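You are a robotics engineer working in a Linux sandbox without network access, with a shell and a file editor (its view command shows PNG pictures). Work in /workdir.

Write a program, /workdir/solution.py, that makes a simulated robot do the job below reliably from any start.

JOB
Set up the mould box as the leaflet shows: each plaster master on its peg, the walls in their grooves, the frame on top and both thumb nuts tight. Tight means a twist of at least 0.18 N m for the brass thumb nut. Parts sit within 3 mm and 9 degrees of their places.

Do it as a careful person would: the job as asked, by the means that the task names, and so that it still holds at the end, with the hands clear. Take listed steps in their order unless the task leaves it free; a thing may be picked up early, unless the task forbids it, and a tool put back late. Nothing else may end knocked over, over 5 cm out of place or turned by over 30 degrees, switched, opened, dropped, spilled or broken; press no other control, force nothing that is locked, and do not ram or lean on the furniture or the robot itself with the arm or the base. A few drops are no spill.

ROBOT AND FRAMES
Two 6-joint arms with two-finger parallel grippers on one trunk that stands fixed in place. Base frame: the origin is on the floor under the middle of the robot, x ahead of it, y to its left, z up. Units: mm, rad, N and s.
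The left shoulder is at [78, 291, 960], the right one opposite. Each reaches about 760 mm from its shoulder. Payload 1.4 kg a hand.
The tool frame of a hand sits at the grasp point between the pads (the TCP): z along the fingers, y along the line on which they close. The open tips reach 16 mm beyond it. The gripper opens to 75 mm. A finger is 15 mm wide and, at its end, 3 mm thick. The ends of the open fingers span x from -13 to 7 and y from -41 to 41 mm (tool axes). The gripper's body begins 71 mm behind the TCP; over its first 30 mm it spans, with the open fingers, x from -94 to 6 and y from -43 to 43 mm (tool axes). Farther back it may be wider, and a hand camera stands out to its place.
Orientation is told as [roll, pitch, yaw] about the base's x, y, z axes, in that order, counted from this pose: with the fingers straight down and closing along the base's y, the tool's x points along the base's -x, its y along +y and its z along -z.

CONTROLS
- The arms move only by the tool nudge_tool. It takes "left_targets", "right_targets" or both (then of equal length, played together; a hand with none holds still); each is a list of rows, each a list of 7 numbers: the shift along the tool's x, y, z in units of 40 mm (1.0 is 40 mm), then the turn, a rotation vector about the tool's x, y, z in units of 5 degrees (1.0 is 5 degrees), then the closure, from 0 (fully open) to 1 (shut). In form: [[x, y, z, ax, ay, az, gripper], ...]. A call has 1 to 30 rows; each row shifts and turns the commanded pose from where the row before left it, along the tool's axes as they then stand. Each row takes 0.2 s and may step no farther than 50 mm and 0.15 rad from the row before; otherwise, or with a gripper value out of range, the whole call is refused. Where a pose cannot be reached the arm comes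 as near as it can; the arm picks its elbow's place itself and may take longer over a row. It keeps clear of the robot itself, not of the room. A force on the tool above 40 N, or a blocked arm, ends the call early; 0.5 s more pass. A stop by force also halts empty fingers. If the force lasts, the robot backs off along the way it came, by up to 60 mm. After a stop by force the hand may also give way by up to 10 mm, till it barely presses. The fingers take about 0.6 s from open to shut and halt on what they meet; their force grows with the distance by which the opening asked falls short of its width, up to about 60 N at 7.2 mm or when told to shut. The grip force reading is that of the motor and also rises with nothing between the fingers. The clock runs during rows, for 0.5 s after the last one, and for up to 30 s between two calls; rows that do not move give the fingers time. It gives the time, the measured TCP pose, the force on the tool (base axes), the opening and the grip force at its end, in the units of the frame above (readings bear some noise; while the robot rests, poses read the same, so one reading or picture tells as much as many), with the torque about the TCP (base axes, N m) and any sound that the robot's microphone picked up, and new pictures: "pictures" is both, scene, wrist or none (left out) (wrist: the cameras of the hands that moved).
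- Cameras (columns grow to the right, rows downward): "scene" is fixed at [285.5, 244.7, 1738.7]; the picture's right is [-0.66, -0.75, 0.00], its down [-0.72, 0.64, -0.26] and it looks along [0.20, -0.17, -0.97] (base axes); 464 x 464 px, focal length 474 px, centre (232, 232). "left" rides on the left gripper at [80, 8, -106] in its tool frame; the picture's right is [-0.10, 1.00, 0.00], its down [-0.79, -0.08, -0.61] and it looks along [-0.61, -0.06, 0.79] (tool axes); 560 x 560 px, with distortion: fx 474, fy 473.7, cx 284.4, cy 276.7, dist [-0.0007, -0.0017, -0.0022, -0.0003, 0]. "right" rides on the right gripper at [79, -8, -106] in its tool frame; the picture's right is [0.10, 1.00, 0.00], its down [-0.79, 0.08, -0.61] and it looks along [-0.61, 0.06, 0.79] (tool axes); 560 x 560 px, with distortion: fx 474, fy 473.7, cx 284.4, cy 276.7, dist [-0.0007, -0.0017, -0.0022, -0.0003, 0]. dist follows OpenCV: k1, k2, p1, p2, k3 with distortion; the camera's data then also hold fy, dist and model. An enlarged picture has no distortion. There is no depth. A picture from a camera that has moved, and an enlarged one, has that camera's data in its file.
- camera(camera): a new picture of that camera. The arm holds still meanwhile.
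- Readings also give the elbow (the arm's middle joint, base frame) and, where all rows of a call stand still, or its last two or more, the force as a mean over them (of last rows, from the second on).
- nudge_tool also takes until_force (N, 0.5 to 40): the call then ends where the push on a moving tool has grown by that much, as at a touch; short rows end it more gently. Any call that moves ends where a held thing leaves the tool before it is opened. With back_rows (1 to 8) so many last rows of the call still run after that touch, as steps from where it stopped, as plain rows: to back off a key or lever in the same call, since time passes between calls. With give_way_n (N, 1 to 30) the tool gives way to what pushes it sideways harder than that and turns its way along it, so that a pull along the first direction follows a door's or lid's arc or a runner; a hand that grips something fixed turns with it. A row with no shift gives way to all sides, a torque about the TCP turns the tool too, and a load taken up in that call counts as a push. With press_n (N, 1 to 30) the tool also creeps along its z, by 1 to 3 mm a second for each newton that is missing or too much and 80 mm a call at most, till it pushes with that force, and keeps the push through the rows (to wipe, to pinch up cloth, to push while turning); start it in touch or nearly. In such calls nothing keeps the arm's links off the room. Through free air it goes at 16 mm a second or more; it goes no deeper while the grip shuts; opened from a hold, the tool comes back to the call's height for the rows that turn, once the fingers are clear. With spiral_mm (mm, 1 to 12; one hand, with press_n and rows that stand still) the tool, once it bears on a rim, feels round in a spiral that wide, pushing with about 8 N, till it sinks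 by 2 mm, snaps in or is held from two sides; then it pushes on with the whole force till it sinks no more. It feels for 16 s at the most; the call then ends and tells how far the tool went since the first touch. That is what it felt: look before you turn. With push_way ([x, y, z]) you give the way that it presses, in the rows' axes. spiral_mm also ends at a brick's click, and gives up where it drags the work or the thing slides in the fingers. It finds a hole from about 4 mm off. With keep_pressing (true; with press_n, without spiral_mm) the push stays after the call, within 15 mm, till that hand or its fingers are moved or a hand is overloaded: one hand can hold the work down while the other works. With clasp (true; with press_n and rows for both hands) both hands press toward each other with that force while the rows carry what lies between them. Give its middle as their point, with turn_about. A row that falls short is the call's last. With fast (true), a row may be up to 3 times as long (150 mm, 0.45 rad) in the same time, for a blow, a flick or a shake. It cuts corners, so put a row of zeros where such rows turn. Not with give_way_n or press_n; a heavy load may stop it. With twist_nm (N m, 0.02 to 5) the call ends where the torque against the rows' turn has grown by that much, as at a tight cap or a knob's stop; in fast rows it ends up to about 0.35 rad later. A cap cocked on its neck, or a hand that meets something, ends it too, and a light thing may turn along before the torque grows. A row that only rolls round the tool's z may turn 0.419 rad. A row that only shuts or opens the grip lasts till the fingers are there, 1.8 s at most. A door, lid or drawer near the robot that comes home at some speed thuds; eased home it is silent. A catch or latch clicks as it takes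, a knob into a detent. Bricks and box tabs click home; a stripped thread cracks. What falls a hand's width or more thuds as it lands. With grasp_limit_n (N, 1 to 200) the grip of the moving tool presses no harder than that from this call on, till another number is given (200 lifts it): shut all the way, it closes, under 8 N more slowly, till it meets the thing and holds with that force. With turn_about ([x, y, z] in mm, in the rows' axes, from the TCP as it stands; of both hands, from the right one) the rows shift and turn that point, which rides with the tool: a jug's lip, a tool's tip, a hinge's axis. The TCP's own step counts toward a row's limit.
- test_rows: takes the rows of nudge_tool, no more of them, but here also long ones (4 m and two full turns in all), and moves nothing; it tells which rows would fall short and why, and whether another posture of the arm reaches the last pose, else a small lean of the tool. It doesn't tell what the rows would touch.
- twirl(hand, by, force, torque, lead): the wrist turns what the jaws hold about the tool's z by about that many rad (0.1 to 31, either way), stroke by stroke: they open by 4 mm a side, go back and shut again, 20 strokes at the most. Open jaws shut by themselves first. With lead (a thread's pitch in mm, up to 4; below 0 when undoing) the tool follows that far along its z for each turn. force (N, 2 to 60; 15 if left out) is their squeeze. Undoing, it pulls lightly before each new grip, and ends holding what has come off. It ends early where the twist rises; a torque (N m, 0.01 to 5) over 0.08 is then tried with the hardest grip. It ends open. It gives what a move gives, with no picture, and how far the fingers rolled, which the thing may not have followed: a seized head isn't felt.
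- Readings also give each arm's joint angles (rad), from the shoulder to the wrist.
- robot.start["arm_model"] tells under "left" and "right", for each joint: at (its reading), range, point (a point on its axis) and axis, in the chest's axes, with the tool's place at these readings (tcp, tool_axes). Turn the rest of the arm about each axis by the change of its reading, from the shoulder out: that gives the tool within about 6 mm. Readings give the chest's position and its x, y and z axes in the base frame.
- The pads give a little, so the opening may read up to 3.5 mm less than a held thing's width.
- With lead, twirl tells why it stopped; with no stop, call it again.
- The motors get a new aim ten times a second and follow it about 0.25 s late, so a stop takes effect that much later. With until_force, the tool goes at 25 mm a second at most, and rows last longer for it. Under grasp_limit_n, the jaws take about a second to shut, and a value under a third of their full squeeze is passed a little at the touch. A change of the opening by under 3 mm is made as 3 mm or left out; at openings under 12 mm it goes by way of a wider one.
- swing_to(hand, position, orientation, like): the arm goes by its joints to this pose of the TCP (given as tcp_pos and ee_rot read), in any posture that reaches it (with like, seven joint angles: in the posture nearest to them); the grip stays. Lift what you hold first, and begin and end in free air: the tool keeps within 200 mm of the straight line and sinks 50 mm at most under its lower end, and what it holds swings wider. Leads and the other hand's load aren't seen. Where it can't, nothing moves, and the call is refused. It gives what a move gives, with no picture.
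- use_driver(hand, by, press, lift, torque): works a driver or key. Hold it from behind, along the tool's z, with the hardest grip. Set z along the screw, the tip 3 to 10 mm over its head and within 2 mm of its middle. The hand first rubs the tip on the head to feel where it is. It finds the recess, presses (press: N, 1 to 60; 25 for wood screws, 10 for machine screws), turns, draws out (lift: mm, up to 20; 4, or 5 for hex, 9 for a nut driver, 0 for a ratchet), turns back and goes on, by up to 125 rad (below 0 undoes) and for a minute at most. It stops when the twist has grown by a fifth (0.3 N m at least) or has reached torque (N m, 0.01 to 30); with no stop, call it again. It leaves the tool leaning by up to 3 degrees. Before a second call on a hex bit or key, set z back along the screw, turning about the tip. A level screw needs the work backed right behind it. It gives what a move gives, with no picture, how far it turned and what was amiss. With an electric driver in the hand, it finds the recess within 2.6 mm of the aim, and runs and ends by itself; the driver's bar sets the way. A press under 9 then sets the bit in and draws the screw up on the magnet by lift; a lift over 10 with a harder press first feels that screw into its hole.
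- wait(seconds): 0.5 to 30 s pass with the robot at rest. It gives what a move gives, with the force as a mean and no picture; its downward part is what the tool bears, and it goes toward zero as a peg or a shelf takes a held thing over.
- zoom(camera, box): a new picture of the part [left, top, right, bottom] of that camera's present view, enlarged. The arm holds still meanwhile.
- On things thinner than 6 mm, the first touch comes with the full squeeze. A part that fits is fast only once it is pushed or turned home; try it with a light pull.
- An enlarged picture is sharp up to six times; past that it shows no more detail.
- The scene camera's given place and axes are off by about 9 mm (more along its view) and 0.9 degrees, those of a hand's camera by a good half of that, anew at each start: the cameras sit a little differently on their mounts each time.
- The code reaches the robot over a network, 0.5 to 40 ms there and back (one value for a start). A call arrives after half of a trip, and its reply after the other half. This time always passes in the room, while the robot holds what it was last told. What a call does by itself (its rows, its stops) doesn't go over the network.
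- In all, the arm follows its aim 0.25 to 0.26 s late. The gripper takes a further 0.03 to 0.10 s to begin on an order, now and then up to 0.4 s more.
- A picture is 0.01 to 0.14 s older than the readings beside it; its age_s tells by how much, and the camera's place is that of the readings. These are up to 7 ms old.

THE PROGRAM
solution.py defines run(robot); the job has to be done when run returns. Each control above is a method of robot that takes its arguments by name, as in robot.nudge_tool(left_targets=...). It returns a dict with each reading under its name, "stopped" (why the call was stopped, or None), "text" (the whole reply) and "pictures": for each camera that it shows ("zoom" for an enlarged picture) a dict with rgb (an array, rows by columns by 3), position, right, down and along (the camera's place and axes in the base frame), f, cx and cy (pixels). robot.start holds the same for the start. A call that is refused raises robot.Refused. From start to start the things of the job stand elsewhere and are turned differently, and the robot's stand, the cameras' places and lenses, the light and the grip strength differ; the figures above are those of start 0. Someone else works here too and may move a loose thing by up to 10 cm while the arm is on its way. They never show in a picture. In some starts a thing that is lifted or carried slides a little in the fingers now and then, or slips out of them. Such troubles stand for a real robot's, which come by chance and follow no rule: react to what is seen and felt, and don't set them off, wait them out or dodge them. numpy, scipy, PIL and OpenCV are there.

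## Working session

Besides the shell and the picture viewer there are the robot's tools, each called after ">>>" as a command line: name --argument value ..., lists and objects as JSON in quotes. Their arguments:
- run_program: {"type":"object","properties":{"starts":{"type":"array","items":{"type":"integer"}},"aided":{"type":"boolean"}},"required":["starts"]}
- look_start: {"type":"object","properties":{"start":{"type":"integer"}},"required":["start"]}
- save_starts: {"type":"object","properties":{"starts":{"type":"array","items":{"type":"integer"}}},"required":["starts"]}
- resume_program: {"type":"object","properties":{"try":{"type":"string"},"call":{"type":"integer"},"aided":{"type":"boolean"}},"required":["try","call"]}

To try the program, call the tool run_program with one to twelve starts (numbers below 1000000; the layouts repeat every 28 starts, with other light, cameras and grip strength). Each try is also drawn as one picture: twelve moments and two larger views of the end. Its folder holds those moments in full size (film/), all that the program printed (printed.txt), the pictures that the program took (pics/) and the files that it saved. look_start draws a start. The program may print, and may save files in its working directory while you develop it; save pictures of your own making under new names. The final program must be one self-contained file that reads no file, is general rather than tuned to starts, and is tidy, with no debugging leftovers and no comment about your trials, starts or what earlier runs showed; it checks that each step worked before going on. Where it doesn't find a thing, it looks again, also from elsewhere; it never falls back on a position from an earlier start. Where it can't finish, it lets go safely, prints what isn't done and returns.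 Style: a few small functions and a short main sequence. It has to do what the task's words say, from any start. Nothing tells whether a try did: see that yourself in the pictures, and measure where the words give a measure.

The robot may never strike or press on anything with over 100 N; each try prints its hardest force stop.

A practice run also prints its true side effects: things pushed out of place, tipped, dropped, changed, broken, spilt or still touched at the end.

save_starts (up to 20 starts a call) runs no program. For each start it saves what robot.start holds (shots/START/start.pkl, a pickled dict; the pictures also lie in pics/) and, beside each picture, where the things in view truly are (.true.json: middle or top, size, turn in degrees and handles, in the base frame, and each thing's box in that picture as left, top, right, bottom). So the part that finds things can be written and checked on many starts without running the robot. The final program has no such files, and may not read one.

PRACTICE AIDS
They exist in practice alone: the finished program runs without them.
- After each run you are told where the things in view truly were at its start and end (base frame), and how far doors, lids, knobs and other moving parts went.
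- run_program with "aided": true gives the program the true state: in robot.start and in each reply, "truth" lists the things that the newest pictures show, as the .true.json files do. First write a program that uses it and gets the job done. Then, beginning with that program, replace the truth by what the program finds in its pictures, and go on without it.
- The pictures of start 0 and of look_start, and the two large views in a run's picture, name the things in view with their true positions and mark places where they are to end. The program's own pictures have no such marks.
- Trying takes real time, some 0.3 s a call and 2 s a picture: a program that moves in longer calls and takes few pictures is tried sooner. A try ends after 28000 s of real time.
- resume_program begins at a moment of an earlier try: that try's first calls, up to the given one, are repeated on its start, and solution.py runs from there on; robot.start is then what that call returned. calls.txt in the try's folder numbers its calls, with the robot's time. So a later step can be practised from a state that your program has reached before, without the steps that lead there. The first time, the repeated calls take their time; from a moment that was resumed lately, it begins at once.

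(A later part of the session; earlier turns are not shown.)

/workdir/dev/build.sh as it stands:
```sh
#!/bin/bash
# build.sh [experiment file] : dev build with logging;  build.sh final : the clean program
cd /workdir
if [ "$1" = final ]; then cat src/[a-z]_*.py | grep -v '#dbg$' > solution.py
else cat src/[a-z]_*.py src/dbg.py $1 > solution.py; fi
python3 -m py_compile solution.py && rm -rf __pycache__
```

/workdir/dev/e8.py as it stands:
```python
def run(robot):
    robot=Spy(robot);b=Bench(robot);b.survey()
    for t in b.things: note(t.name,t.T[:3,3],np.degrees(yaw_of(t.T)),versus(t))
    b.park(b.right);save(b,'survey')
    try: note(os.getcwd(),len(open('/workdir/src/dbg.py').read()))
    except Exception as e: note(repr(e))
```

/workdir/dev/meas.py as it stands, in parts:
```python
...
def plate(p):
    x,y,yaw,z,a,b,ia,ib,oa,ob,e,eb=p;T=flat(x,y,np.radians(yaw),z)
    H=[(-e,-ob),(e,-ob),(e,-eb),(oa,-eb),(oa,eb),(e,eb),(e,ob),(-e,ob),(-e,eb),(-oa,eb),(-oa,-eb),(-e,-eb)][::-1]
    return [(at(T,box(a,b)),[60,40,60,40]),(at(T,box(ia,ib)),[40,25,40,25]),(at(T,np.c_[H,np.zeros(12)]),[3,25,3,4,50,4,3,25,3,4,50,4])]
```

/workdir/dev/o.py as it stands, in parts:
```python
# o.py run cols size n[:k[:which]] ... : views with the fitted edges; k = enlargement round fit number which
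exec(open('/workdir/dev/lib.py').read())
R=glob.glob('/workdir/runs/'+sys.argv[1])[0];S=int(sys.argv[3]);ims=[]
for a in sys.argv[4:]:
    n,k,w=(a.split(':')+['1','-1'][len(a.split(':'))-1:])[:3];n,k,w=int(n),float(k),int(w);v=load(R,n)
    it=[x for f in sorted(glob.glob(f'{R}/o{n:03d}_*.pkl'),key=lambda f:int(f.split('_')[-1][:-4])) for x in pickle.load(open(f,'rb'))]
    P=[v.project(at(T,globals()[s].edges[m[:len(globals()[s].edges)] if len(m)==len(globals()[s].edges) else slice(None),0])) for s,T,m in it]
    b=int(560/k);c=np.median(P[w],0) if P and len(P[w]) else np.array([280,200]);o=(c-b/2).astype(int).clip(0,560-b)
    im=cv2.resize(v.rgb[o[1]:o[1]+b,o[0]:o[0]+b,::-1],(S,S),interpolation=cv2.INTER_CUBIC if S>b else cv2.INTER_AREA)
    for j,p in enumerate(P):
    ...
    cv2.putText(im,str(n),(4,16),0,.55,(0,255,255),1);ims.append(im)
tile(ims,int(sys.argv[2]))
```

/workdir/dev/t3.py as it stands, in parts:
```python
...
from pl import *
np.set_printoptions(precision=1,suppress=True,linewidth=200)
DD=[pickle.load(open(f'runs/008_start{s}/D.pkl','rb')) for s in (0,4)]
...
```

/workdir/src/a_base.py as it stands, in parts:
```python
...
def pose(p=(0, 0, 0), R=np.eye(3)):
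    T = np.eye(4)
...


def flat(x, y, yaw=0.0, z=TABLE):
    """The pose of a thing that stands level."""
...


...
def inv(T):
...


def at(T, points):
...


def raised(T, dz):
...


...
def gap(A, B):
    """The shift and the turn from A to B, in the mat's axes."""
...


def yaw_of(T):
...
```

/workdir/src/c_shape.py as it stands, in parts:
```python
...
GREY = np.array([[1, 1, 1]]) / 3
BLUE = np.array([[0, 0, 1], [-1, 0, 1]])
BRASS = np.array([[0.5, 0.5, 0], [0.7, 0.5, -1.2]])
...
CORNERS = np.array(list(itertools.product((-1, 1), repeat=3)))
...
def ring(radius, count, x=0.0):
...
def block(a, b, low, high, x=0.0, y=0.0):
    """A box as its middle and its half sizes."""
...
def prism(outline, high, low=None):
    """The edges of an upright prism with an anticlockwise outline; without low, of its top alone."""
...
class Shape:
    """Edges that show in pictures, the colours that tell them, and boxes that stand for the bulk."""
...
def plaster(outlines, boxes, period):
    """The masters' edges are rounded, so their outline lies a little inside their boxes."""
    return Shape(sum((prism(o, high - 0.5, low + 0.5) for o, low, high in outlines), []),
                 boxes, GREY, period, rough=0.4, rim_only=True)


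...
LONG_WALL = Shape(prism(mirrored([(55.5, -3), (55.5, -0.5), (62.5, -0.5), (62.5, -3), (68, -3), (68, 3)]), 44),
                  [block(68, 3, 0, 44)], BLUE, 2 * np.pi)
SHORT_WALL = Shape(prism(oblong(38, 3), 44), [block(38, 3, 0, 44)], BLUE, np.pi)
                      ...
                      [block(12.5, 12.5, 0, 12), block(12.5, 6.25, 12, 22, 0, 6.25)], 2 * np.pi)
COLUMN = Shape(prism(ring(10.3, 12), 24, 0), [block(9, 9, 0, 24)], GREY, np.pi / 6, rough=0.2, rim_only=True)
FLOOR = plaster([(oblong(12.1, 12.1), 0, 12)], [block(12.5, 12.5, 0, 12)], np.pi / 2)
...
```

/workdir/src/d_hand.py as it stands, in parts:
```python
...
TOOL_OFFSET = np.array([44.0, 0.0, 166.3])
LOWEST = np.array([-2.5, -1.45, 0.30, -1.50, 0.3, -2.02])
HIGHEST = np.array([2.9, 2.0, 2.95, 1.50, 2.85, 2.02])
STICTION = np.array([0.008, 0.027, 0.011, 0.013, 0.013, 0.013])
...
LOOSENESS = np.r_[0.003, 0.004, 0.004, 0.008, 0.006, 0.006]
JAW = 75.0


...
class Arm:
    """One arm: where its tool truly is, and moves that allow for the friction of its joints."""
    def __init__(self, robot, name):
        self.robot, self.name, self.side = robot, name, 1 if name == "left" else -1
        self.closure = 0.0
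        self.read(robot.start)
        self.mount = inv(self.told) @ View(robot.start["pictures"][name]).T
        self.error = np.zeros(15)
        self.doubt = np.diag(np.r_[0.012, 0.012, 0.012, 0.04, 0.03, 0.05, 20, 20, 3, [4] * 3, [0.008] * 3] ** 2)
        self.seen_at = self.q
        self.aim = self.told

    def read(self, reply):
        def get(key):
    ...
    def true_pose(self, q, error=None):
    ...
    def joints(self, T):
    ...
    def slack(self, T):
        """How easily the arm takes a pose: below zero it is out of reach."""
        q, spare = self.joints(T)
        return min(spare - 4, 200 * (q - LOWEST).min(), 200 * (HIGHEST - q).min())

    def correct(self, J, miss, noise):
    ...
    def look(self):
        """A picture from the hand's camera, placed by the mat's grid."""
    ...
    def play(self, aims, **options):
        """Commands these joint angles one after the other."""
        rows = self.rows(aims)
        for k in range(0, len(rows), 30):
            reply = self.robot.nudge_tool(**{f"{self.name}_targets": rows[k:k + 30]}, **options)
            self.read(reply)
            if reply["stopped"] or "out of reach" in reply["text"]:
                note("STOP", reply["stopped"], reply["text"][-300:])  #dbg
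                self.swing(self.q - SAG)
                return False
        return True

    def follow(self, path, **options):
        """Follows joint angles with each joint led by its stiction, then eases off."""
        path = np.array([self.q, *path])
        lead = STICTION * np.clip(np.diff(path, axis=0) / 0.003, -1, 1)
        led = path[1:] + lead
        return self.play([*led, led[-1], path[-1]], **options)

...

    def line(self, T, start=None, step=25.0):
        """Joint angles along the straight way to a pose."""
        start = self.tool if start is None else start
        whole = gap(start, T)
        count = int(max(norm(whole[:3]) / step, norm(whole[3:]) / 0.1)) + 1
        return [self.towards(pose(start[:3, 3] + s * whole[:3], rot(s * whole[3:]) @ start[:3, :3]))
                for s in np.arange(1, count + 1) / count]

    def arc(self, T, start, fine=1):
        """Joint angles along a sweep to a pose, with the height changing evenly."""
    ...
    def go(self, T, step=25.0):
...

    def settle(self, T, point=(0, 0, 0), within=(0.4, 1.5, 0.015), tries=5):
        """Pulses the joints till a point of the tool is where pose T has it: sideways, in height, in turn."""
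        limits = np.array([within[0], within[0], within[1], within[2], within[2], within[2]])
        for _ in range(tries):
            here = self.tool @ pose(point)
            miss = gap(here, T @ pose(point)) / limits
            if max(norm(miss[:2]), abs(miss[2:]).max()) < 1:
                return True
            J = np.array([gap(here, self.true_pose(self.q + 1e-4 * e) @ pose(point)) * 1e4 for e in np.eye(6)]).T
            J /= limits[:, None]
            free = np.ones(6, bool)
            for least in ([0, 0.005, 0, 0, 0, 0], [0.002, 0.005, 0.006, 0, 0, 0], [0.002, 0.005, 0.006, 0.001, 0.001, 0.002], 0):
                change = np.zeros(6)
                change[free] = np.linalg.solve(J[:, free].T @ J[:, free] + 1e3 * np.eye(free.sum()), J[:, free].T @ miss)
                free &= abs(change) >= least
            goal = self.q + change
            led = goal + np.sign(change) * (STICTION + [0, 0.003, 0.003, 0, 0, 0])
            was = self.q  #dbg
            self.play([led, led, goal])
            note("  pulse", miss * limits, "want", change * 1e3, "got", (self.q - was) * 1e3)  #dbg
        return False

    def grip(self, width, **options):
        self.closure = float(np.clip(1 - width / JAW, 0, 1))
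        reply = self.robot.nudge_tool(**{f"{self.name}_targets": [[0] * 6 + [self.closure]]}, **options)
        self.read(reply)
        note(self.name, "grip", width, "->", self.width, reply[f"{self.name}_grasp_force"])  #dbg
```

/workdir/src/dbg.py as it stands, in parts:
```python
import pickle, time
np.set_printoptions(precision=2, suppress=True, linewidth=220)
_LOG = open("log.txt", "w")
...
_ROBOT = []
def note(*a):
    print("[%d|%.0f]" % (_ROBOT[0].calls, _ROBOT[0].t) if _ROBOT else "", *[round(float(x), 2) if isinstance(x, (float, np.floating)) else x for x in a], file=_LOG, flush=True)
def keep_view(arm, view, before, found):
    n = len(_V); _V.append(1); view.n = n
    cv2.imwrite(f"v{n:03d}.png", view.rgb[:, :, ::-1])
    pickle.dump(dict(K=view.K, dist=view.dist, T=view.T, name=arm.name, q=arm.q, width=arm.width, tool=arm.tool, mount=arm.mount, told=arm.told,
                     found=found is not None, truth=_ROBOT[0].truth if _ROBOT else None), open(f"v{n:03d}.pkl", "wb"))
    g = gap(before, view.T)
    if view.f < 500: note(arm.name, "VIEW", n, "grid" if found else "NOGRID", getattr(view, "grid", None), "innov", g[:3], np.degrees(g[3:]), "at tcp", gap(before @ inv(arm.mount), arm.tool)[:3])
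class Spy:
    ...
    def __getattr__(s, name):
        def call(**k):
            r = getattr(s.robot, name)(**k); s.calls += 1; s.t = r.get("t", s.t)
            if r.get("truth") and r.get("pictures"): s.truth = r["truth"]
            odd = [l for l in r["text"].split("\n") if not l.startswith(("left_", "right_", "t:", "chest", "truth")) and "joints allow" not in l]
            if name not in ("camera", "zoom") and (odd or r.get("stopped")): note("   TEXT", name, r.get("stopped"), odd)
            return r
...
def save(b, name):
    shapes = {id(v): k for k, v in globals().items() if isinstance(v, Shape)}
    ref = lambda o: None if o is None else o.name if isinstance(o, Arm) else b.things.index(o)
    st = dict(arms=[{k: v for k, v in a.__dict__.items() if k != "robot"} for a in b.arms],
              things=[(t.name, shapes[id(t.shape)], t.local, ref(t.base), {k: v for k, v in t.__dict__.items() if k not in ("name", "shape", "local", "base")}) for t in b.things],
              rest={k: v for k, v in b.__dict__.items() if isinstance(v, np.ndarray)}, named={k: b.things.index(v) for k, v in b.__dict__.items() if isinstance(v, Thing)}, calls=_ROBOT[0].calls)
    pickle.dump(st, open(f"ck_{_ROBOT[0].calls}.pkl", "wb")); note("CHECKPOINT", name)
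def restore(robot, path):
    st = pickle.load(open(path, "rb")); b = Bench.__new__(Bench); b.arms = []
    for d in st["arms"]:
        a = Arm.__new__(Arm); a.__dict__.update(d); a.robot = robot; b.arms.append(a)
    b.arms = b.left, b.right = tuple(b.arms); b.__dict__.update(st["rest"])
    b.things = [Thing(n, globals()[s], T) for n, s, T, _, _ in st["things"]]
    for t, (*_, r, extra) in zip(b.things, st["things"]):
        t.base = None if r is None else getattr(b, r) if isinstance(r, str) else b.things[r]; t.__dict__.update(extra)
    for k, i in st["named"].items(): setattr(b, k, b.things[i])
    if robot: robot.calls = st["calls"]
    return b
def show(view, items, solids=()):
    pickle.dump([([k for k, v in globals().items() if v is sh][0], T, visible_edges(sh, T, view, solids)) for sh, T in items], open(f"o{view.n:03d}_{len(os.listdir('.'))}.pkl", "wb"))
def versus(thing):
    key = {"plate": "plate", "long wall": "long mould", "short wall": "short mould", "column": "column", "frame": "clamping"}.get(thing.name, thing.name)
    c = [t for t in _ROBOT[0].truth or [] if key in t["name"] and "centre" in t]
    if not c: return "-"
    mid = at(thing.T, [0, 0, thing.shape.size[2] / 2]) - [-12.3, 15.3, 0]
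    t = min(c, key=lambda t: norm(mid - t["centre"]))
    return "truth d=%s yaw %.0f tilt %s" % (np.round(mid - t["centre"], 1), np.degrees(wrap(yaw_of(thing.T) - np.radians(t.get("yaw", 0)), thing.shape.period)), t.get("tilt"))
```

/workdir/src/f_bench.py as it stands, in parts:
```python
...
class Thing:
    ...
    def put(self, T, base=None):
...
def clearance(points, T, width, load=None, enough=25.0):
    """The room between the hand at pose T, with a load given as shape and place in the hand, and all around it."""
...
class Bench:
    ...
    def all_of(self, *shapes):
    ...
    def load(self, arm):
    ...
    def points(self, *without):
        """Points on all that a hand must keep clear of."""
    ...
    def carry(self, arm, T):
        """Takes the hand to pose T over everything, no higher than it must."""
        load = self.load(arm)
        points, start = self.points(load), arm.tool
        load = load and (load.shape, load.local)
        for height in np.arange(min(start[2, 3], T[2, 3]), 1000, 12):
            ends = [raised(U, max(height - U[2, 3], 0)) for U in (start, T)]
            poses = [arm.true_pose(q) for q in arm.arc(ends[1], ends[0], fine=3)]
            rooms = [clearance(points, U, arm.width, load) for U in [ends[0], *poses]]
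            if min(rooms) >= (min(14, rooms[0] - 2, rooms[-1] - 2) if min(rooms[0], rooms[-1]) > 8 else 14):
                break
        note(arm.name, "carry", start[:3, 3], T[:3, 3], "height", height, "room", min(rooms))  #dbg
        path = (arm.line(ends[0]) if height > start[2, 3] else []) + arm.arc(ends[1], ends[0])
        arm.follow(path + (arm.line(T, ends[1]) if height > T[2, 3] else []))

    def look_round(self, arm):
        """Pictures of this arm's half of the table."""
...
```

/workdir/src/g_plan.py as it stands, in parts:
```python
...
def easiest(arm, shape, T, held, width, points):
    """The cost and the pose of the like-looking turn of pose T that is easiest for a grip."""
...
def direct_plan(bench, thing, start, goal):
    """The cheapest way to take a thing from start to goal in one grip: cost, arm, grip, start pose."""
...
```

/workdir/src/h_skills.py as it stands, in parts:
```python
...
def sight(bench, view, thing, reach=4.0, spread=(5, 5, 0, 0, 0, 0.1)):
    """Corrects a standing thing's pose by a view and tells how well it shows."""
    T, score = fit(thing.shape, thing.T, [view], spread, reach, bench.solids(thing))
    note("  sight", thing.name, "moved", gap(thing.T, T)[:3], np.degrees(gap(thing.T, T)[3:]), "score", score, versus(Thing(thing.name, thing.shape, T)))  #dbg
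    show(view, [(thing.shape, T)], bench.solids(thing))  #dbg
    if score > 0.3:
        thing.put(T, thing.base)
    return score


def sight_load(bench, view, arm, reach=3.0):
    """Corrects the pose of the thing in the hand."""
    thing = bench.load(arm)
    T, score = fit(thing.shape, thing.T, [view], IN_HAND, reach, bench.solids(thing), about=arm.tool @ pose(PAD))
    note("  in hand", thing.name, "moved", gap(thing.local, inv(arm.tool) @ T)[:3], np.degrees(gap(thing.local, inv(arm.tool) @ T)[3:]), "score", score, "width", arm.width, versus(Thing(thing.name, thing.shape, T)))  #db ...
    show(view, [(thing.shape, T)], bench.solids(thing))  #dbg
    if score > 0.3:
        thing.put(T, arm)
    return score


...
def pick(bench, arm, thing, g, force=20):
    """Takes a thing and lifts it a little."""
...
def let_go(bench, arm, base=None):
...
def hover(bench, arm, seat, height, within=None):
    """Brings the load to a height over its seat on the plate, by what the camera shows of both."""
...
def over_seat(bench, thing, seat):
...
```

>>> run_program --starts '[0]' --aided true

```text
start 0: the program ran to its end; ended at 9 s after 102 calls; force stops 0; side effects: none; picture: runs/016_start0/film.png
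truly, at the start (base frame, mm): grooved mould plate middle [491.0, 125.0, 776.0], turned 0.0 degrees; wall block master middle [362.0, 300.0, 749.0], turned -133.0 degrees; double step master middle [347.0, 221.0, 751.0], turned -102.0 degrees; fluted column master middle [447.0, -43.0, 752.0], turned -168.0 degrees; floor square master middle [385.0, -92.0, 746.0], turned -52.0 degrees; long mould wall middle [581.0, 339.0, 767.0], turned -75.0 degrees; short mould wall middle [500.0, 318.0, 767.0], turned -75.0 degrees; long mould wall middle [540.0, 328.0, 767.0], turned -75.0 degrees; short mould wall middle [459.0, 307.0, 767.0], turned -75.0 degrees; clamping frame middle [510.0, -210.0, 757.0], turned -66.0 degrees; brass thumb nut middle [364.0, 26.0, 747.0], turned -3.0 degrees; brass thumb nut middle [513.0, -44.0, 747.0], turned 148.0 degrees; slotted parts holder middle [520.0, 323.0, 749.0], turned -75.0 degrees; ribbed parts rest middle [510.0, -210.0, 747.0], turned -66.0 degrees
truly, at the end (base frame, mm): grooved mould plate middle [491.0, 125.0, 776.0], turned 0.0 degrees; wall block master middle [362.0, 300.0, 749.0], turned -133.0 degrees; double step master middle [347.0, 221.0, 751.0], turned -102.0 degrees; fluted column master middle [447.0, -43.0, 752.0], turned -168.0 degrees; floor square master middle [385.0, -92.0, 746.0], turned -52.0 degrees; long mould wall middle [581.0, 339.0, 767.0], turned -75.0 degrees; short mould wall middle [500.0, 318.0, 767.0], turned -75.0 degrees; long mould wall middle [540.0, 328.0, 767.0], turned -75.0 degrees; short mould wall middle [459.0, 307.0, 767.0], turned -75.0 degrees; clamping frame middle [510.0, -210.0, 757.0], turned -66.0 degrees; brass thumb nut middle [364.0, 26.0, 747.0], turned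 -3.0 degrees; brass thumb nut middle [513.0, -44.0, 747.0], turned 148.0 degrees; slotted parts holder middle [520.0, 323.0, 749.0], turned -75.0 degrees; ribbed parts rest middle [510.0, -210.0, 747.0], turned -66.0 degrees
```

```bash
cd /workdir; python3 -c "
import pickle
D=pickle.load(open('runs/016_start0/D.pkl','rb'))
for i in (3,17,24,45): print(D[i][:3],D[i][4][:700])
"
```

```text
(765, -60, 0) left hand would fall short: row 16, 17, 18, 19, 20, 21, 22, 23, 24, 25, 26, 27 (row 16: the arm would meet the robot's body; short by 4.0 mm and 0.017 rad; no clear posture reaches the last pose from here)
(765, 60, 0) left hand would fall short: row 17, 18, 19, 20, 21, 22, 23, 24, 25, 26, 27 (row 17: the arm would meet the robot's body; short by 8.0 mm and 0.017 rad; no clear posture reaches the last pose from here)
(765, 130, 0) left hand would fall short: row 17, 18, 19, 20, 21, 22, 23, 24, 25, 26, 27 (row 17: the arm would meet the robot's body; short by 3.0 mm and 0.017 rad; no clear posture reaches the last pose from here)
(765, 380, 0) left hand would fall short: row 19, 20, 21, 22, 23, 24, 25, 26, 27 (row 19: the arm would meet the robot's body; short by 4.0 mm and 0.017 rad; no clear posture reaches the last pose from here)
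```

```bash
cd /workdir; cat > dev/t10.py <<'EOF'
exec(open('/workdir/dev/lib.py').read());import re
D=pickle.load(open('runs/016_start0/D.pkl','rb'));last=None
for z,y,rel,Ts,t in D:
    if (z,y)!=last: print();print(z,y,end=': ');last=(z,y)
    m=re.search(r'\(row (\d+): ([^;]*);',t)
    if not m: print('ok',end=' | ');continue
    T=Ts[int(m[1])-1];c=at(T,CORNERS*[50,43,15]+[-44,0,-86]);w=at(T,[-44,0,-166]);cam=at(T,[90,8,-106])
    print(f"{T[0,3]:.0f}{'' if 'body' in m[2] else m[2][:14]} w{w[0]:.0f} b{c[:,0].min():.0f} c{cam[0]:.0f}",end=' | ')
EOF
python3 dev/t10.py
```

```text
765 -60: 260 w217 b160 c350 | 268 w237 b171 c337 | 236 w227 b176 c261 | 220 w238 b178 c191 | 196 w233 b168 c124 | 164 w208 b158 c74 | 204 w237 b171 c131 | 
765 0: 260 w217 b158 c349 | 260 w231 b166 c325 | 228 w222 b172 c248 | 212 w232 b171 c178 | 196 w235 b170 c121 | 172 w216 b162 c82 | 204 w235 b170 c134 | 
765 60: 268 w227 b165 c354 | 260 w235 b171 c318 | 220 w217 b171 c234 | 212 w236 b172 c171 | 188 w228 b165 c110 | 172 w215 b159 c82 | 212 w240 b175 c149 | 
765 130: 268 w231 b165 c349 | 252 w233 b172 c299 | 220 w225 b177 c219 | 212 w241 b176 c158 | 180 w222 b161 c97 | 188 w229 b167 c101 | 212 w234 b172 c161 | 
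765 200: 268 w237 b171 c337 | 236 w225 b171 c266 | 220 w236 b178 c196 | 196 w231 b166 c128 | 180 w224 b172 c90 | 204 w238 b172 c130 | 220 w230 b177 c192 | 
765 280: 252 w234 b174 c297 | 220 w226 b177 c215 | 204 w235 b169 c146 | 196 w240 b184 c108 | 188 w227 b162 c105 | 212 w229 b170 c169 | 236 w227 b174 c247 | 
765 380: 220 w226 b177 c216 | 204 w235 b169 c147 | 172 w216 b165 c82 | 196 w234 b169 c114 | 212 w231 b170 c167 | 228 w220 b169 c236 | 260 w231 b166 c313 | 
860 -60: 172 w128 b77 c262 | 196 w160 b95 c273 | 204 w192 b138 c236 | 196 w212 b154 c172 | 188 w225 b159 c117 | 164 w208 b158 c74 | 188 w222 b157 c113 | 
860 0: 180 w136 b84 c270 | 196 w162 b96 c270 | 204 w195 b143 c230 | 196 w214 b154 c166 | 188 w226 b162 c114 | 172 w216 b162 c82 | 188 w221 b155 c116 | 
860 60: 180 w136 b81 c270 | 196 w165 b99 c265 | 204 w199 b151 c222 | 196 w218 b156 c159 | 180 w219 b156 c103 | 172 w215 b159 c82 | 196 w225 b160 c130 | 
860 130: 188 w146 b85 c276 | 204 w179 b116 c261 | 204 w206 b161 c207 | 196 w223 b159 c146 | 172 w214 b152 c90 | 180 w221 b160 c93 | 196 w220 b157 c141 | 
860 200: 196 w160 b94 c274 | 204 w189 b132 c241 | 196 w208 b153 c178 | 188 w223 b157 c122 | 164 w208 b153 c76 | 188 w223 b158 c111 | 196 w209 b153 c161 | 
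860 280: 204 w184 b123 c252 | 204 w210 b161 c200 | 196 w227 b161 c139 | 220 w264 b209 c132 | 180 w219 b155 c97 | 196 w214 b154 c152 | 204 w196 b144 c213 | 
860 380: 196 w205 b153 c186 | 188 w220 b155 c127 | 164 w208 b158 c74 | 196 w234 b169 c114 | 196 w213 b154 c154 | 204 w194 b140 c217 | 196 w163 b97 c259 | 
```

```bash
cd /workdir; python3 - <<'EOF'
p='src/d_hand.py';s=open(p).read()
s=s.replace("JAW = 75.0\n","JAW, NEAREST_WRIST = 75.0, 243.0\n")
s=s.replace("""        self.closure = 0.0
""","""        self.closure, self.lead, self.kick = 0.0, 0.8 * STICTION, STICTION.copy()
""")
s=s.replace("""        return min(spare - 4, 200 * (q - LOWEST).min(), 200 * (HIGHEST - q).min())
""","""        return min(spare - 4, 200 * (q - LOWEST).min(), 200 * (HIGHEST - q).min(), 2 * self.off_trunk(T))

    def off_trunk(self, T):
        return at(T, -TOOL_OFFSET)[0] - self.error[6] - NEAREST_WRIST
""")
a=s.index('    def follow(');b=s.index('    def line(')
s=s[:a]+'''    def follow(self, path, free=True):
        """Follows joint angles with each joint led by its friction, which a move in free air helps to tell."""
        path = np.array([self.q, *path])
        way = np.clip(np.diff(path, axis=0) / 0.003, -1, 1)
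        led, last = path[1:] + way * self.lead, path[-1] - path[-2]
        done = self.play([*led[:-1], *(led[-1] - s * last for s in (0.4, 0.1, 0)), path[-1]])
        if done and free:
            over = (self.q - path[-1]) * way[-1] * (abs(last) > 0.006)
            self.lead = np.clip(self.lead - 0.3 * over, 0.3 * STICTION, 1.8 * STICTION)
            _MOVES.append((self.name, path[-1], last, self.q - path[-1], self.lead))  #dbg
        return done

    def towards(self, T):
        """The joint angles that come nearest to a pose."""
        return np.clip(self.joints(pose((max(-self.off_trunk(T), 0), 0, 0)) @ T)[0], LOWEST, HIGHEST)

'''+s[b:]
a=s.index('    def go(');b=s.index('    def settle(')
s=s[:a]+'''    def go(self, T, step=20.0, free=True):
        done = self.follow(self.line(T, step=step), free)
        note(" go", gap(self.tool, T)[:3], ((self.q - self.joints(T)[0]) * 1e3).astype(int))  #dbg
        return done

'''+s[b:]
s=s.replace("""            led = goal + np.sign(change) * (STICTION + [0, 0.003, 0.003, 0, 0, 0])
            was = self.q  #dbg
            self.play([led, led, goal])
            note("  pulse", miss * limits, "want", change * 1e3, "got", (self.q - was) * 1e3)  #dbg
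""","""            led = goal + np.sign(change) * self.kick
            self.play([led, led, goal])
            self.kick = np.clip(self.kick - 0.3 * np.sign(change) * (self.q - goal), 0.5 * STICTION, 1.8 * STICTION)
            note(" pulse", (miss * limits)[:3], (change * 1e3).astype(int), ((self.q - goal) * 1e3).astype(int))  #dbg
""")
s=s.replace("""note("STOP", reply["stopped"], reply["text"][-300:])""","""note("STOP")""")
s=s.replace("""        note(self.name, "grip", width, "->", self.width, reply[f"{self.name}_grasp_force"])  #dbg
""","""        if width < 70: note(" grip", width, "->", self.width, reply[f"{self.name}_grasp_force"])  #dbg
""")
open(p,'w').write(s)
p='src/c_shape.py';s=open(p).read()
s=s.replace("BLUE = np","PLASTER = np.array([[1, 1, 1], [6, 0, -6], [-0.4, -0.4, -0.4]]) / 3\nBLUE = np",1)
s=s.replace("boxes, GREY, period, rough=0.4","boxes, PLASTER, period, rough=0.4")
s=s.replace("COLUMN = Shape(prism(ring(10.3, 12), 24, 0), [block(9, 9, 0, 24)], GREY,","COLUMN = Shape(prism(ring(10.8, 24), 24, 0), [block(9, 9, 0, 24)], PLASTER,")
open(p,'w').write(s)
p='src/dbg.py';s=open(p).read()
s=s.replace("precision=2,","precision=1,").replace("_V = []","_V = []\n_MOVES = []")
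s=s.replace("""    print("[%d|%.0f]" % (_ROBOT[0].calls, _ROBOT[0].t) if _ROBOT else "", *[round(float(x), 2) if isinstance(x, (float, np.floating)) else x for x in a], file=_LOG, flush=True)""",
"""    f = lambda x: round(float(x), 2) if isinstance(x, (float, np.floating)) else "(" + ",".join("%g" % (round(float(v), 1) + 0) for v in x) + ")" if isinstance(x, np.ndarray) and x.ndim == 1 else x
    print("%d" % _ROBOT[0].calls if _ROBOT else "", *map(f, a), file=_LOG, flush=True)""")
s=s.replace("""note(arm.name, "VIEW", n, "grid" if found else "NOGRID", getattr(view, "grid", None), "innov", g[:3], np.degrees(g[3:]), "at tcp", gap(before @ inv(arm.mount), arm.tool)[:3])""","""note(" VIEW", n, "" if found else "NOGRID", gap(before @ inv(arm.mount), arm.tool)[:3])""")
s=s.replace('("left_", "right_", "t:", "chest", "truth")','("left_", "right_", "t:", "chest", "truth", "stops so far")').replace("""note("   TEXT", name, r.get("stopped"), odd)""","""note("TEXT", name, odd)""")
s=s.replace("""    return "truth d=%s yaw %.0f tilt %s" % (np.round(mid - t["centre"], 1), np.degrees(""","""    return "T[%.1f,%.1f,%.1f y%.0f t%s]" % (*(mid - t["centre"]), np.degrees(""")
s=s.replace("""a = Arm.__new__(Arm); a.__dict__.update(d)""","""a = Arm.__new__(Arm); a.lead, a.kick = 0.8 * STICTION, STICTION.copy(); a.__dict__.update(d)""")
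s=s.replace("""note("CHECKPOINT", name)""","""note("CHECKPOINT", name); pickle.dump(_MOVES, open("moves.pkl", "wb"))""")
s+='''def here(): return os.getcwd().split("start")[-1].split("_")[0]
'''
open(p,'w').write(s)
p='src/h_skills.py';s=open(p).read()
s=s.replace("""note("  sight", thing.name, "moved", gap(thing.T, T)[:3], np.degrees(gap(thing.T, T)[3:]), "score", score,""","""note(" sight", thing.name, gap(thing.T, T)[:3], np.degrees(gap(thing.T, T)[5]), "s", score,""")
s=s.replace("""note("  in hand", thing.name, "moved", gap(thing.local, inv(arm.tool) @ T)[:3], np.degrees(gap(thing.local, inv(arm.tool) @ T)[3:]), "score", score, "width", arm.width,""","""note(" load", gap(thing.local, inv(arm.tool) @ T)[:3], np.degrees(gap(thing.local, inv(arm.tool) @ T)[3:]), "s", score, "w", arm.width,""")
open(p,'w').write(s)
p='src/f_bench.py';s=open(p).read()
s=s.replace("""        note(arm.name, "carry", start[:3, 3], T[:3, 3], "height", height, "room", min(rooms))  #dbg
""","").replace("""if height > T[2, 3] else []))
""","""if height > T[2, 3] else []))
        note(arm.name, "carry", T[:3, 3].round(), "h", height, "room", min(rooms), "miss", gap(arm.tool, T)[:3])  #dbg
""")
open(p,'w').write(s)
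EOF
cat > dev/e11.py <<'EOF'
WS={LONG_WALL:[flat(0,39,0,8),flat(0,-39,np.pi,8)],SHORT_WALL:[flat(59,0,np.pi/2,8),flat(-59,0,np.pi/2,8)]}
def run(robot):
    robot=Spy(robot);b=restore(robot,'/workdir/runs/014_start%s/ck_43.pkl'%here())
    for sh,seats in WS.items():
      for seat in seats:
        cost,arm,g,T,t=min(((*direct_plan(b,t,t.T,b.plate.T@seat),t) for t in b.all_of(sh) if t.base is b.holder),key=lambda o:o[0]);note('PLAN',t.name,cost,arm.name)
        if cost>20: continue
        t.put(T,b.holder);pick(b,arm,t,g,35)
        seat=inv(b.plate.T)@easiest(arm,sh,b.plate.T@seat,inv(t.local),14,b.points(t))[1]
        rim=6 if sh is LONG_WALL else 44
        b.carry(arm,raised(b.plate.T@seat@inv(t.local),rim+25));hover(b,arm,seat,rim+25);hover(b,arm,seat,rim+6);save(b,'over')
        for k in range(4):
            goal=b.plate.T@seat@inv(t.local)
            arm.settle(raised(goal,rim+2),t.local[:3,3],(0.35,1.0,0.006),8)
            v=arm.look();sight(b,v,b.plate,2);sight_load(b,v,arm,2);e=gap(np.eye(4),inv(b.plate.T@seat)@t.T);note('BEFORE',e[:3],np.degrees(e[3:]))
            goal=b.plate.T@seat@inv(t.local);arm.go(raised(goal,rim-9),4,False)
            v=arm.look();sight(b,v,b.plate,2);sight_load(b,v,arm,2);e=gap(np.eye(4),inv(b.plate.T@seat)@t.T);note('AFTER',e[:3],np.degrees(e[3:]))
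            if e[2]<rim-3: break
            arm.go(raised(goal,rim+3))
        else: return
        if rim>6: arm.go(raised(goal,-3),6,False);note('DOWN',over_seat(b,t,seat))
        let_go(b,arm,b.plate);save(b,'in')
EOF
dev/build.sh dev/e11.py
```

```text
(no output)
```

>>> resume_program --try "014_start24" --call 43 --aided true

```text
start 24: the program ran to its end; ended at 151 s after 63 calls; force stops 0; side effects: mo long0 is still touched; picture: runs/017_start24/film.png
truly, at the start (base frame, mm): grooved mould plate middle [420.0, 143.0, 776.0], turned 23.0 degrees; wall block master middle [213.0, 362.0, 749.0], turned 170.0 degrees; double step master middle [218.0, 268.0, 751.0], turned -128.0 degrees; fluted column master middle [567.0, -83.0, 752.0], turned 79.0 degrees; floor square master middle [228.0, 144.0, 746.0], turned -8.0 degrees; long mould wall middle [498.0, 424.0, 767.0], turned -83.0 degrees; short mould wall middle [414.0, 414.0, 767.0], turned -83.0 degrees; long mould wall middle [456.0, 419.0, 767.0], turned -83.0 degrees; short mould wall middle [373.0, 409.0, 767.0], turned -83.0 degrees; clamping frame middle [458.0, -103.0, 757.0], turned -86.0 degrees; brass thumb nut middle [265.0, 77.0, 747.0], turned 103.0 degrees; brass thumb nut middle [313.0, -14.0, 747.0], turned -35.0 degrees; ribbed parts rest middle [458.0, -103.0, 747.0], turned -86.0 degrees; slotted parts holder middle [435.0, 417.0, 749.0], turned -83.0 degrees; leaflet middle [673.0, 164.0, 873.0], turned -89.0 degrees
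truly, at the end (base frame, mm): grooved mould plate middle [431.0, 117.0, 776.0], turned 21.0 degrees; wall block master middle [213.0, 362.0, 749.0], turned 170.0 degrees; double step master middle [218.0, 268.0, 751.0], turned -128.0 degrees; fluted column master middle [567.0, -83.0, 752.0], turned 79.0 degrees; floor square master middle [228.0, 144.0, 746.0], turned -8.0 degrees; long mould wall middle [407.0, 177.0, 767.0], turned 21.0 degrees; short mould wall middle [414.0, 414.0, 767.0], turned -83.0 degrees; short mould wall middle [373.0, 409.0, 767.0], turned -83.0 degrees; clamping frame middle [458.0, -103.0, 757.0], turned -86.0 degrees; brass thumb nut middle [265.0, 77.0, 747.0], turned 103.0 degrees; brass thumb nut middle [313.0, -14.0, 747.0], turned -35.0 degrees; slotted parts holder middle [435.0, 417.0, 749.0], turned -83.0 degrees; leaflet middle [673.0, 164.0, 873.0], turned -89.0 degrees; ribbed parts rest middle [458.0, -103.0, 747.0], turned -86.0 degrees
```

```bash
cd /workdir; cat runs/017_start24/log.txt | head -120
```

```text
43 PLAN long wall 0.3 left
45 left carry (481,462,843) h 843.0 room 25.0 miss (2.2,-0.5,-1.9)
46  VIEW 0  (0.7,-0.3,0.7)
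46  sight long wall (-0.2,0.1,0) 0.06 s 0.99 T[-2.4,1.5,0.0 y0 t0]
47  go (0.2,0.6,-1.6) (0,-5,2,1,-4,1)
48  VIEW 1  (-0.5,1,0.2)
48  sight long wall (-0.1,0.2,0) -0.04 s 0.94 T[-2.5,1.7,0.0 y0 t0]
49  go (-0.7,0.3,-0.6) (0,0,-2,1,-3,1)
50  pulse (-0.7,0.3,-1.7) (0,0,7,-7,2,0) (-2,0,-7,2,-2,-1)
51  pulse (-1.5,-1.2,-1.6) (1,0,6,-2,0,0) (-1,0,0,0,0,0)
52  grip 0 -> 5.6 35.0
53  VIEW 2  (0.2,-0.9,-0.3)
53  sight long wall (-0.5,0,0) -0.08 s 0.95 T[-2.0,1.6,0.0 y0 t0]
53   held at (-20.5,-0.2,42.5) planned (-21,0,43)
54  go (1.6,0.6,4.9) (0,9,3,-4,-1,0)
55  VIEW 3  (-0.1,0.4,-0.5)
55  load (0,0,0.1) (0,0,0) s 0.95 w 5.6 T[-1.8,1.3,-0.5 y0 t1]
56 left carry (372,187,822) h 850.03 room 18.43 miss (10.6,-7.1,-5.4)
57  go (10.7,-6.7,-4.1) (-4,-6,-1,56,10,2)
58  VIEW 4  (0.3,2.5,-0.3)
58  sight plate (0.1,-2.7,0) -2.48 s 0.3 T[-3.4,5.1,0.0 y0 t0]
58  load (0,0.1,0.1) (0,-0.1,-0.2) s 0.37 w 5.0 T[5.2,1.9,20.1 y-1 t21]
58   hover miss (14.2,-13,-3.1) (-2.3,-2.8,-3)
59  go (10.4,-9,-2.1) (-4,-5,5,48,22,-1)
60  VIEW 5  (0.5,1.5,-0.2)
60  sight plate (1.1,-1.4,0) 0.19 s 0.3 T[-4.2,6.7,0.0 y0 t0]
60  load (-0.4,0,0.4) (0,-1.5,0.4) s 0.45 w 5.0 T[-0.6,-0.9,15.0 y-1 t8]
60   hover miss (12.3,-13.8,-1) (-2.6,-0.9,0.3)
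60 CHECKPOINT over
61  pulse (12.3,-13.8,-5) (3,32,-34,-27,-38,7) (-1,-9,8,33,36,0)
62  pulse (8.2,-11.2,-2.2) (0,11,-12,-29,-39,-2) (0,-3,0,30,35,-2)
63  pulse (5.4,-9.5,-1.9) (0,0,0,-28,-35,2) (0,0,0,28,34,0)
64  pulse (5.3,-9.6,-2) (2,0,0,-27,-31,2) (-2,0,0,27,30,-2)
65  pulse (5.2,-9.3,-2) (2,0,0,-27,-30,2) (-3,0,0,23,28,-1)
66  pulse (4.4,-8.8,-1.8) (2,0,0,-24,-29,0) (-3,0,0,24,29,0)
67  pulse (4.4,-9,-2) (3,0,0,-24,-29,0) (-3,0,2,21,28,0)
68  pulse (4.7,-9,-1.5) (3,0,0,-25,-28,0) (-1,0,1,23,29,0)
69  VIEW 6  (0,0.1,0.1)
69  sight plate (1,0.3,0) 0.24 s 0.22 T[-6.2,15.0,0.0 y0 t0]
69  load (-0.2,-0.1,0.3) (0,-0.8,0.2) s 0.47 w 5.0 T[-2.4,-0.7,13.8 y-1 t5]
69 BEFORE (-1.3,9.9,8.9) (2.1,-0.9,-0.3)
70  go (6,-6.6,-6.8) (0,-19,3,40,25,-1)
71  VIEW 7  (0.2,-0.2,1)
71  sight plate (0.9,0.4,0) 0.23 s 0.22 T[-7.3,15.1,0.0 y0 t0]
71  load (-0.2,-0.1,0.3) (0,-0.9,0) s 0.45 w 5.3 T[-3.0,-0.9,12.4 y0 t5]
71 AFTER (-3.2,9.3,4.4) (1.9,-0.8,-0.2)
72  go (4.4,-4.8,1.1) (0,-5,14,4,18,0)
73  pulse (4.5,-5.7,0.3) (-4,16,-27,8,-27,-3) (-5,3,4,15,8,-5)
74  pulse (5.1,-5.7,1.4) (5,0,-8,-10,-9,4) (-2,0,9,8,9,-1)
75  pulse (4.9,-4.7,1.3) (2,0,-8,-9,-10,0) (1,0,1,10,9,-1)
76  pulse (3.2,-2.7,0.3) (0,0,0,-13,-7,3) (0,0,0,13,7,-1)
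77  pulse (3.2,-2.5,0.3) (0,0,0,-13,-7,2) (0,0,0,12,7,-1)
78  pulse (3.1,-2.5,0.5) (0,0,0,-12,-7,0) (0,0,0,12,7,0)
79  pulse (3,-2.6,0.5) (0,0,0,-12,-7,0) (-1,0,3,7,7,0)
80  pulse (2.7,-3,1.2) (0,0,0,-11,-9,0) (0,0,0,11,9,0)
81  VIEW 8  (-0.1,-0.9,-0.9)
81  sight plate (0.5,3,0) 0.18 s 0.29 T[-9.7,23.7,0.0 y0 t0]
81  load (-0.1,-0.1,0.1) (0,-0.2,0.1) s 0.45 w 5.3 T[-3.1,-0.7,11.8 y0 t4]
81 BEFORE (-1.6,3,5.8) (0.8,0,-0.2)
82  go (2.6,-2.5,-6.4) (-1,-16,0,25,5,-2)
83  VIEW 9  (-0.2,-0.6,0.7)
83  sight plate (0.5,3,0) 0.19 s 0.29 T[-9.7,23.7,0.0 y0 t0]
83  load (-0.1,0,0.2) (0,-0.3,0.1) s 0.45 w 5.3 T[-3.7,-0.7,11.9 y-0 t4]
83 AFTER (-2,3.1,3.9) (0.6,-0.1,-0.3)
84  go (3.6,-0.9,-1.4) (2,-4,3,12,3,0)
85  pulse (4,-1.2,-2) (-3,8,-6,-10,-5,0) (-3,9,-1,4,5,-2)
86  pulse (1.7,-2.9,2.7) (2,-7,0,-3,-6,0) (0,8,0,1,5,-3)
87  pulse (1.7,-2,2.9) (0,-8,0,-1,-6,3) (0,8,0,2,5,-2)
88  pulse (1.8,-1.9,2.8) (0,-8,0,-1,-5,3) (-1,7,0,2,5,-3)
89  pulse (1.6,-2.2,2.7) (0,-7,0,-1,-7,2) (0,6,0,1,7,-1)
90  pulse (1.5,-2.4,2.5) (2,-7,0,-2,-4,3) (2,-2,0,0,4,2)
91  VIEW 10  (0.7,1.4,-0.8)
91  sight plate (1.1,1.1,0) 0.58 s 0.29 T[-10.2,23.8,0.0 y-0 t0]
91  load (-0.1,0,0.1) (0,-0.1,0.1) s 0.46 w 5.3 T[-3.8,-0.4,11.8 y-1 t3]
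91 BEFORE (1.4,1,7.8) (0.2,-0.3,0.2)
92  go (0.6,-1.1,-5.9) (-1,-17,2,12,4,2)
93  VIEW 11  (0,0.1,0.8)
93  sight plate (1.1,1.3,0) 0.57 s 0.29 T[-10.2,24.0,0.0 y-0 t0]
93  load (-0.1,0,0.1) (0,-0.1,0.1) s 0.47 w 5.3 T[-3.1,-0.4,11.6 y-1 t3]
93 AFTER (0.2,1.4,3.6) (0,-0.4,0.1)
94  go (2.1,-1.1,0.4) (0,-2,6,1,1,0)
95  pulse (2.2,-1.3,-0.4) (0,0,0,-8,-2,0) (0,0,0,6,3,0)
96  pulse (1.7,-0.9,-0.4) (0,0,0,-6,-1,0) (0,0,0,6,1,0)
97  pulse (1.5,-1.1,-0.3) (0,0,0,-6,-2,0) (0,0,4,0,1,0)
98  pulse (1.7,-1.2,0.6) (0,0,0,-6,-2,0) (0,0,4,0,3,0)
99  pulse (1.6,-1.1,1.7) (0,0,-8,5,-2,0) (1,0,8,0,0,0)
100  pulse (3.7,-0.5,1.3) (0,0,-8,0,2,0) (0,0,4,0,3,0)
101  pulse (1.5,-1.5,0.5) (0,0,0,-6,-4,0) (0,0,0,5,4,0)
102  pulse (1.1,-1.6,0.6) (0,0,0,-5,-5,0) (0,0,0,4,4,0)
103  VIEW 12  (-0.1,-0.6,-0.8)
103  sight plate (1.1,1.1,0) 0.56 s 0.3 T[-10.2,23.8,0.0 y-0 t0]
103  load (-0.2,-0.1,0.1) (0,-0.1,0.1) s 0.48 w 5.3 T[-2.7,-1.1,11.5 y-1 t3]
103 BEFORE (-0.6,1,6.5) (0.1,-0.3,-0.2)
104  go (1.3,-0.5,-5.9) (2,-17,1,14,5,0)
105  VIEW 13  (0,0.2,0.6)
105  sight plate (1.1,1.2,0) 0.6 s 0.3 T[-10.1,23.9,0.0 y-0 t0]
105  load (-0.2,-0.1,0.2) (0,-0.2,0.1) s 0.5 w 5.3 T[-2.9,-1.1,11.3 y-1 t3]
105 AFTER (-0.7,1.1,3.3) (0.3,-0.3,-0.2)
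106  go (2,-1.5,-0.2) (-2,-6,10,-2,0,0)
```

```bash
cd /workdir; cat >> dev/lib.py <<'EOF'
def dbg_funcs():
    src=open('/workdir/src/dbg.py').read();a=src.index('def restore');b=src.index('def show')
    exec(src[a:b],globals())
dbg_funcs();_MOVES=[]
EOF
cat > dev/t11.py <<'EOF'
exec(open('/workdir/dev/lib.py').read())
b=restore(None,'runs/017_start24/ck_60.pkl');b0=restore(None,'runs/014_start24/ck_43.pkl');a=b.left;t=b.load(a);b.plate.put(b0.plate.T)
d=load('runs/017_start24',3).d;a.q=d['q'];start=d['tool'];T=raised(b.plate.T@flat(0,39,0,8)@inv(t.local),31)
print(T[:3,3],at(b.plate.T,[[81,0,72],[-81,0,72]]),t.local.round(2))
P=b.points(t);ends=[raised(U,max(850-U[2,3],0)) for U in (start,T)]
for q in a.arc(ends[1],ends[0],fine=1):
    U=a.true_pose(q);print(U[:3,3],np.degrees(yaw_of(U)).round(),round(clearance(P,U,6,(t.shape,t.local)),1),at(inv(U@t.local),at(b.plate.T,[81,0,72])))
EOF
python3 dev/t11.py; python3 dev/o.py 017_start24 2 500 3 4
```

```text
[373.   187.52 822.66] [[481.09 190.07 812.  ]
 [331.43 128.06 812.  ]] [[ -1.    -0.01   0.02 -20.91]
 [ -0.01   1.     0.    -0.2 ]
 [ -0.02   0.    -1.    43.16]
 [  0.     0.     0.     1.  ]]
[474.11 447.7  850.  ] -77.0 21.3 [232.   -48.46  -2.12]
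[469.28 433.96 850.  ] -72.0 15.7 [214.53 -63.87  -1.68]
[464.17 419.93 850.  ] -66.0 15.6 [196.41 -76.05  -1.19]
[458.81 405.63 850.  ] -61.0 15.5 [178.15 -85.09  -0.67]
[453.26 391.12 850.  ] -55.0 15.7 [160.2  -91.12  -0.13]
[447.55 376.4  850.  ] -49.0 15.8 [143.   -94.34   0.42]
[441.73 361.54 850.  ] -44.0 15.7 [126.92 -95.02   0.96]
[435.81 346.56 850.  ] -38.0 15.8 [112.31 -93.47   1.5 ]
[429.85 331.51 850.  ] -33.0 25.0 [ 99.44 -90.04   2.02]
[423.88 316.43 850.  ] -27.0 25.0 [ 88.52 -85.12   2.51]
[417.91 301.37 850.  ] -22.0 25.0 [ 79.71 -79.09   2.98]
[411.98 286.38 850.  ] -16.0 25.0 [ 73.07 -72.39   3.41]
[406.11 271.51 850.  ] -10.0 25.0 [ 68.63 -65.42   3.81]
[400.32 256.8  850.  ] -5.0 25.0 [ 66.34 -58.59   4.18]
[394.63 242.31 850.  ] 1.0 25.0 [ 66.07 -52.29   4.52]
[389.04 228.09 850.  ] 6.0 25.0 [ 67.65 -46.88   4.83]
[383.57 214.18 850.  ] 12.0 25.0 [ 70.86 -42.68   5.12]
[378.22 200.64 850.  ] 17.0 25.0 [ 75.42 -39.98   5.4 ]
[374.29 190.76 850.  ] 21.0 25.0 [ 79.53 -39.07   5.6 ]
[373.   187.52 850.  ] 23.0 25.0 [ 81.   -39.     5.66]
```

View /workdir/v/a.png

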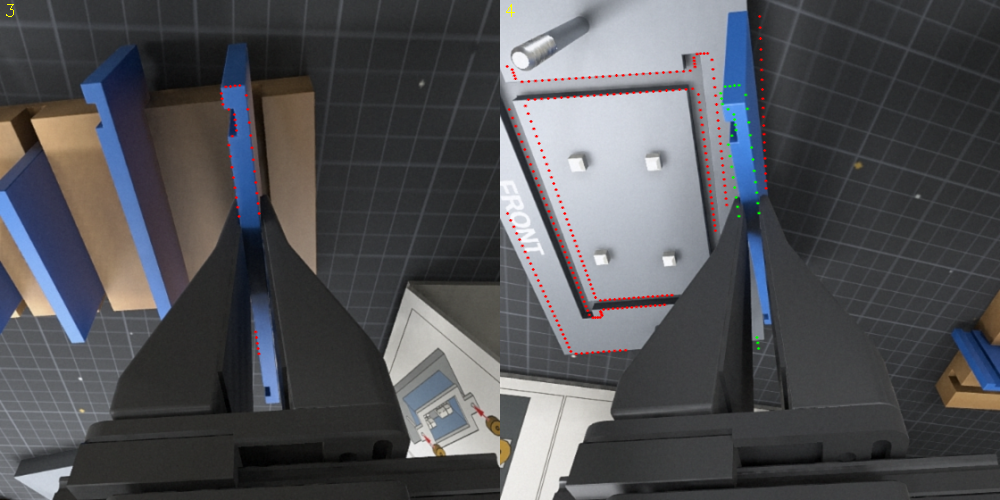

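```bash
cd /workdir; cat > dev/e12.py <<'EOF'
def run(robot):
    robot=Spy(robot);b=restore(robot,'/workdir/runs/014_start%s/ck_43.pkl'%here());sh=LONG_WALL;seat=flat(0,39,0,8)
    cost,arm,g,T,t=min(((*direct_plan(b,t,t.T,b.plate.T@seat),t) for t in b.all_of(sh) if t.base is b.holder),key=lambda o:o[0]);note('PLAN',t.name,cost,arm.name)
    t.put(T,b.holder);pick(b,arm,t,g,35)
    arm.go(raised(arm.tool,45));sight_load(b,arm.look(),arm)
    G=raised(b.plate.T@seat@inv(t.local),62);P=arm.arc(G,arm.tool)
    for k in range(0,len(P),5):
        arm.follow(P[k:k+5]);sight_load(b,arm.look(),arm)
    robot.wait(seconds=10);sight_load(b,arm.look(),arm)
EOF
dev/build.sh dev/e12.py
```

```text
(no output)
```

>>> resume_program --try "014_start24" --call 43 --aided true

```text
start 24: the program ran to its end; ended at 111 s after 22 calls; force stops 0; side effects: mo long0 is still touched; picture: runs/018_start24/film.png
truly, at the start (base frame, mm): grooved mould plate middle [420.0, 143.0, 776.0], turned 23.0 degrees; wall block master middle [213.0, 362.0, 749.0], turned 170.0 degrees; double step master middle [218.0, 268.0, 751.0], turned -128.0 degrees; fluted column master middle [567.0, -83.0, 752.0], turned 79.0 degrees; floor square master middle [228.0, 144.0, 746.0], turned -8.0 degrees; long mould wall middle [498.0, 424.0, 767.0], turned -83.0 degrees; short mould wall middle [414.0, 414.0, 767.0], turned -83.0 degrees; long mould wall middle [456.0, 419.0, 767.0], turned -83.0 degrees; short mould wall middle [373.0, 409.0, 767.0], turned -83.0 degrees; clamping frame middle [458.0, -103.0, 757.0], turned -86.0 degrees; brass thumb nut middle [265.0, 77.0, 747.0], turned 103.0 degrees; brass thumb nut middle [313.0, -14.0, 747.0], turned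 -35.0 degrees; ribbed parts rest middle [458.0, -103.0, 747.0], turned -86.0 degrees; slotted parts holder middle [435.0, 417.0, 749.0], turned -83.0 degrees; leaflet middle [673.0, 164.0, 873.0], turned -89.0 degrees
truly, at the end (base frame, mm): grooved mould plate middle [420.0, 143.0, 776.0], turned 23.0 degrees; wall block master middle [213.0, 362.0, 749.0], turned 170.0 degrees; double step master middle [218.0, 268.0, 751.0], turned -128.0 degrees; fluted column master middle [567.0, -83.0, 752.0], turned 79.0 degrees; floor square master middle [228.0, 144.0, 746.0], turned -8.0 degrees; long mould wall middle [404.0, 181.0, 834.0], turned 23.0 degrees; short mould wall middle [414.0, 414.0, 767.0], turned -83.0 degrees; long mould wall middle [456.0, 419.0, 767.0], turned -83.0 degrees; short mould wall middle [373.0, 409.0, 767.0], turned -83.0 degrees; clamping frame middle [458.0, -103.0, 757.0], turned -86.0 degrees; brass thumb nut middle [265.0, 77.0, 747.0], turned 103.0 degrees; brass thumb nut middle [313.0, -14.0, 747.0], turned -35.0 degrees; slotted parts holder middle [435.0, 417.0, 749.0], turned -83.0 degrees; leaflet middle [673.0, 164.0, 873.0], turned -89.0 degrees; ribbed parts rest middle [458.0, -103.0, 747.0], turned -86.0 degrees
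```

```bash
cd /workdir; grep -E "load|TEXT|grip" runs/018_start24/log.txt; ls runs/018_start24/film; tail -5 runs/018_start24/calls.txt | cut -c1-200
```

```text
50  grip 0 -> 5.6 35.9
53  load (0,0,0) (0,0,0) s 0.95 w 5.6 T[-2.5,0.9,0.4 y0 t1]
55  load (-0.1,0,0.1) (0,0,0) s 0.95 w 5.6 T[-2.0,1.5,-0.3 y0 t2]
57  load (-0.1,0,0.2) (0,0,0) s 0.88 w 5.6 T[-1.8,1.1,-0.8 y-0 t1]
59  load (-0.2,-0.1,0.2) (0,-0.1,0.1) s 0.91 w 5.6 T[-1.1,0.9,0.0 y0 t1]
61  load (-0.1,0,0.2) (0,-0.1,0) s 0.95 w 5.6 T[-1.2,0.9,0.0 y0 t1]
63  load (-0.2,-0.1,0) (0,-0.1,0.1) s 0.92 w 5.6 T[-1.6,1.1,-0.9 y-0 t0]
65  load (-0.1,0,0.1) (0,-0.1,0) s 0.91 w 5.6 T[-1.4,1.2,-1.1 y-0 t0]
00_62s.png
01_77s.png
02_77s.png
03_84s.png
04_84s.png
05_89s.png
06_89s.png
07_96s.png
08_96s.png
09_111s.png
10_111s.png
11_111s.png
61 98.2 s camera
62 100.5 s nudge_tool
63 100.5 s camera
64 111.2 s wait
65 111.2 s camera
```

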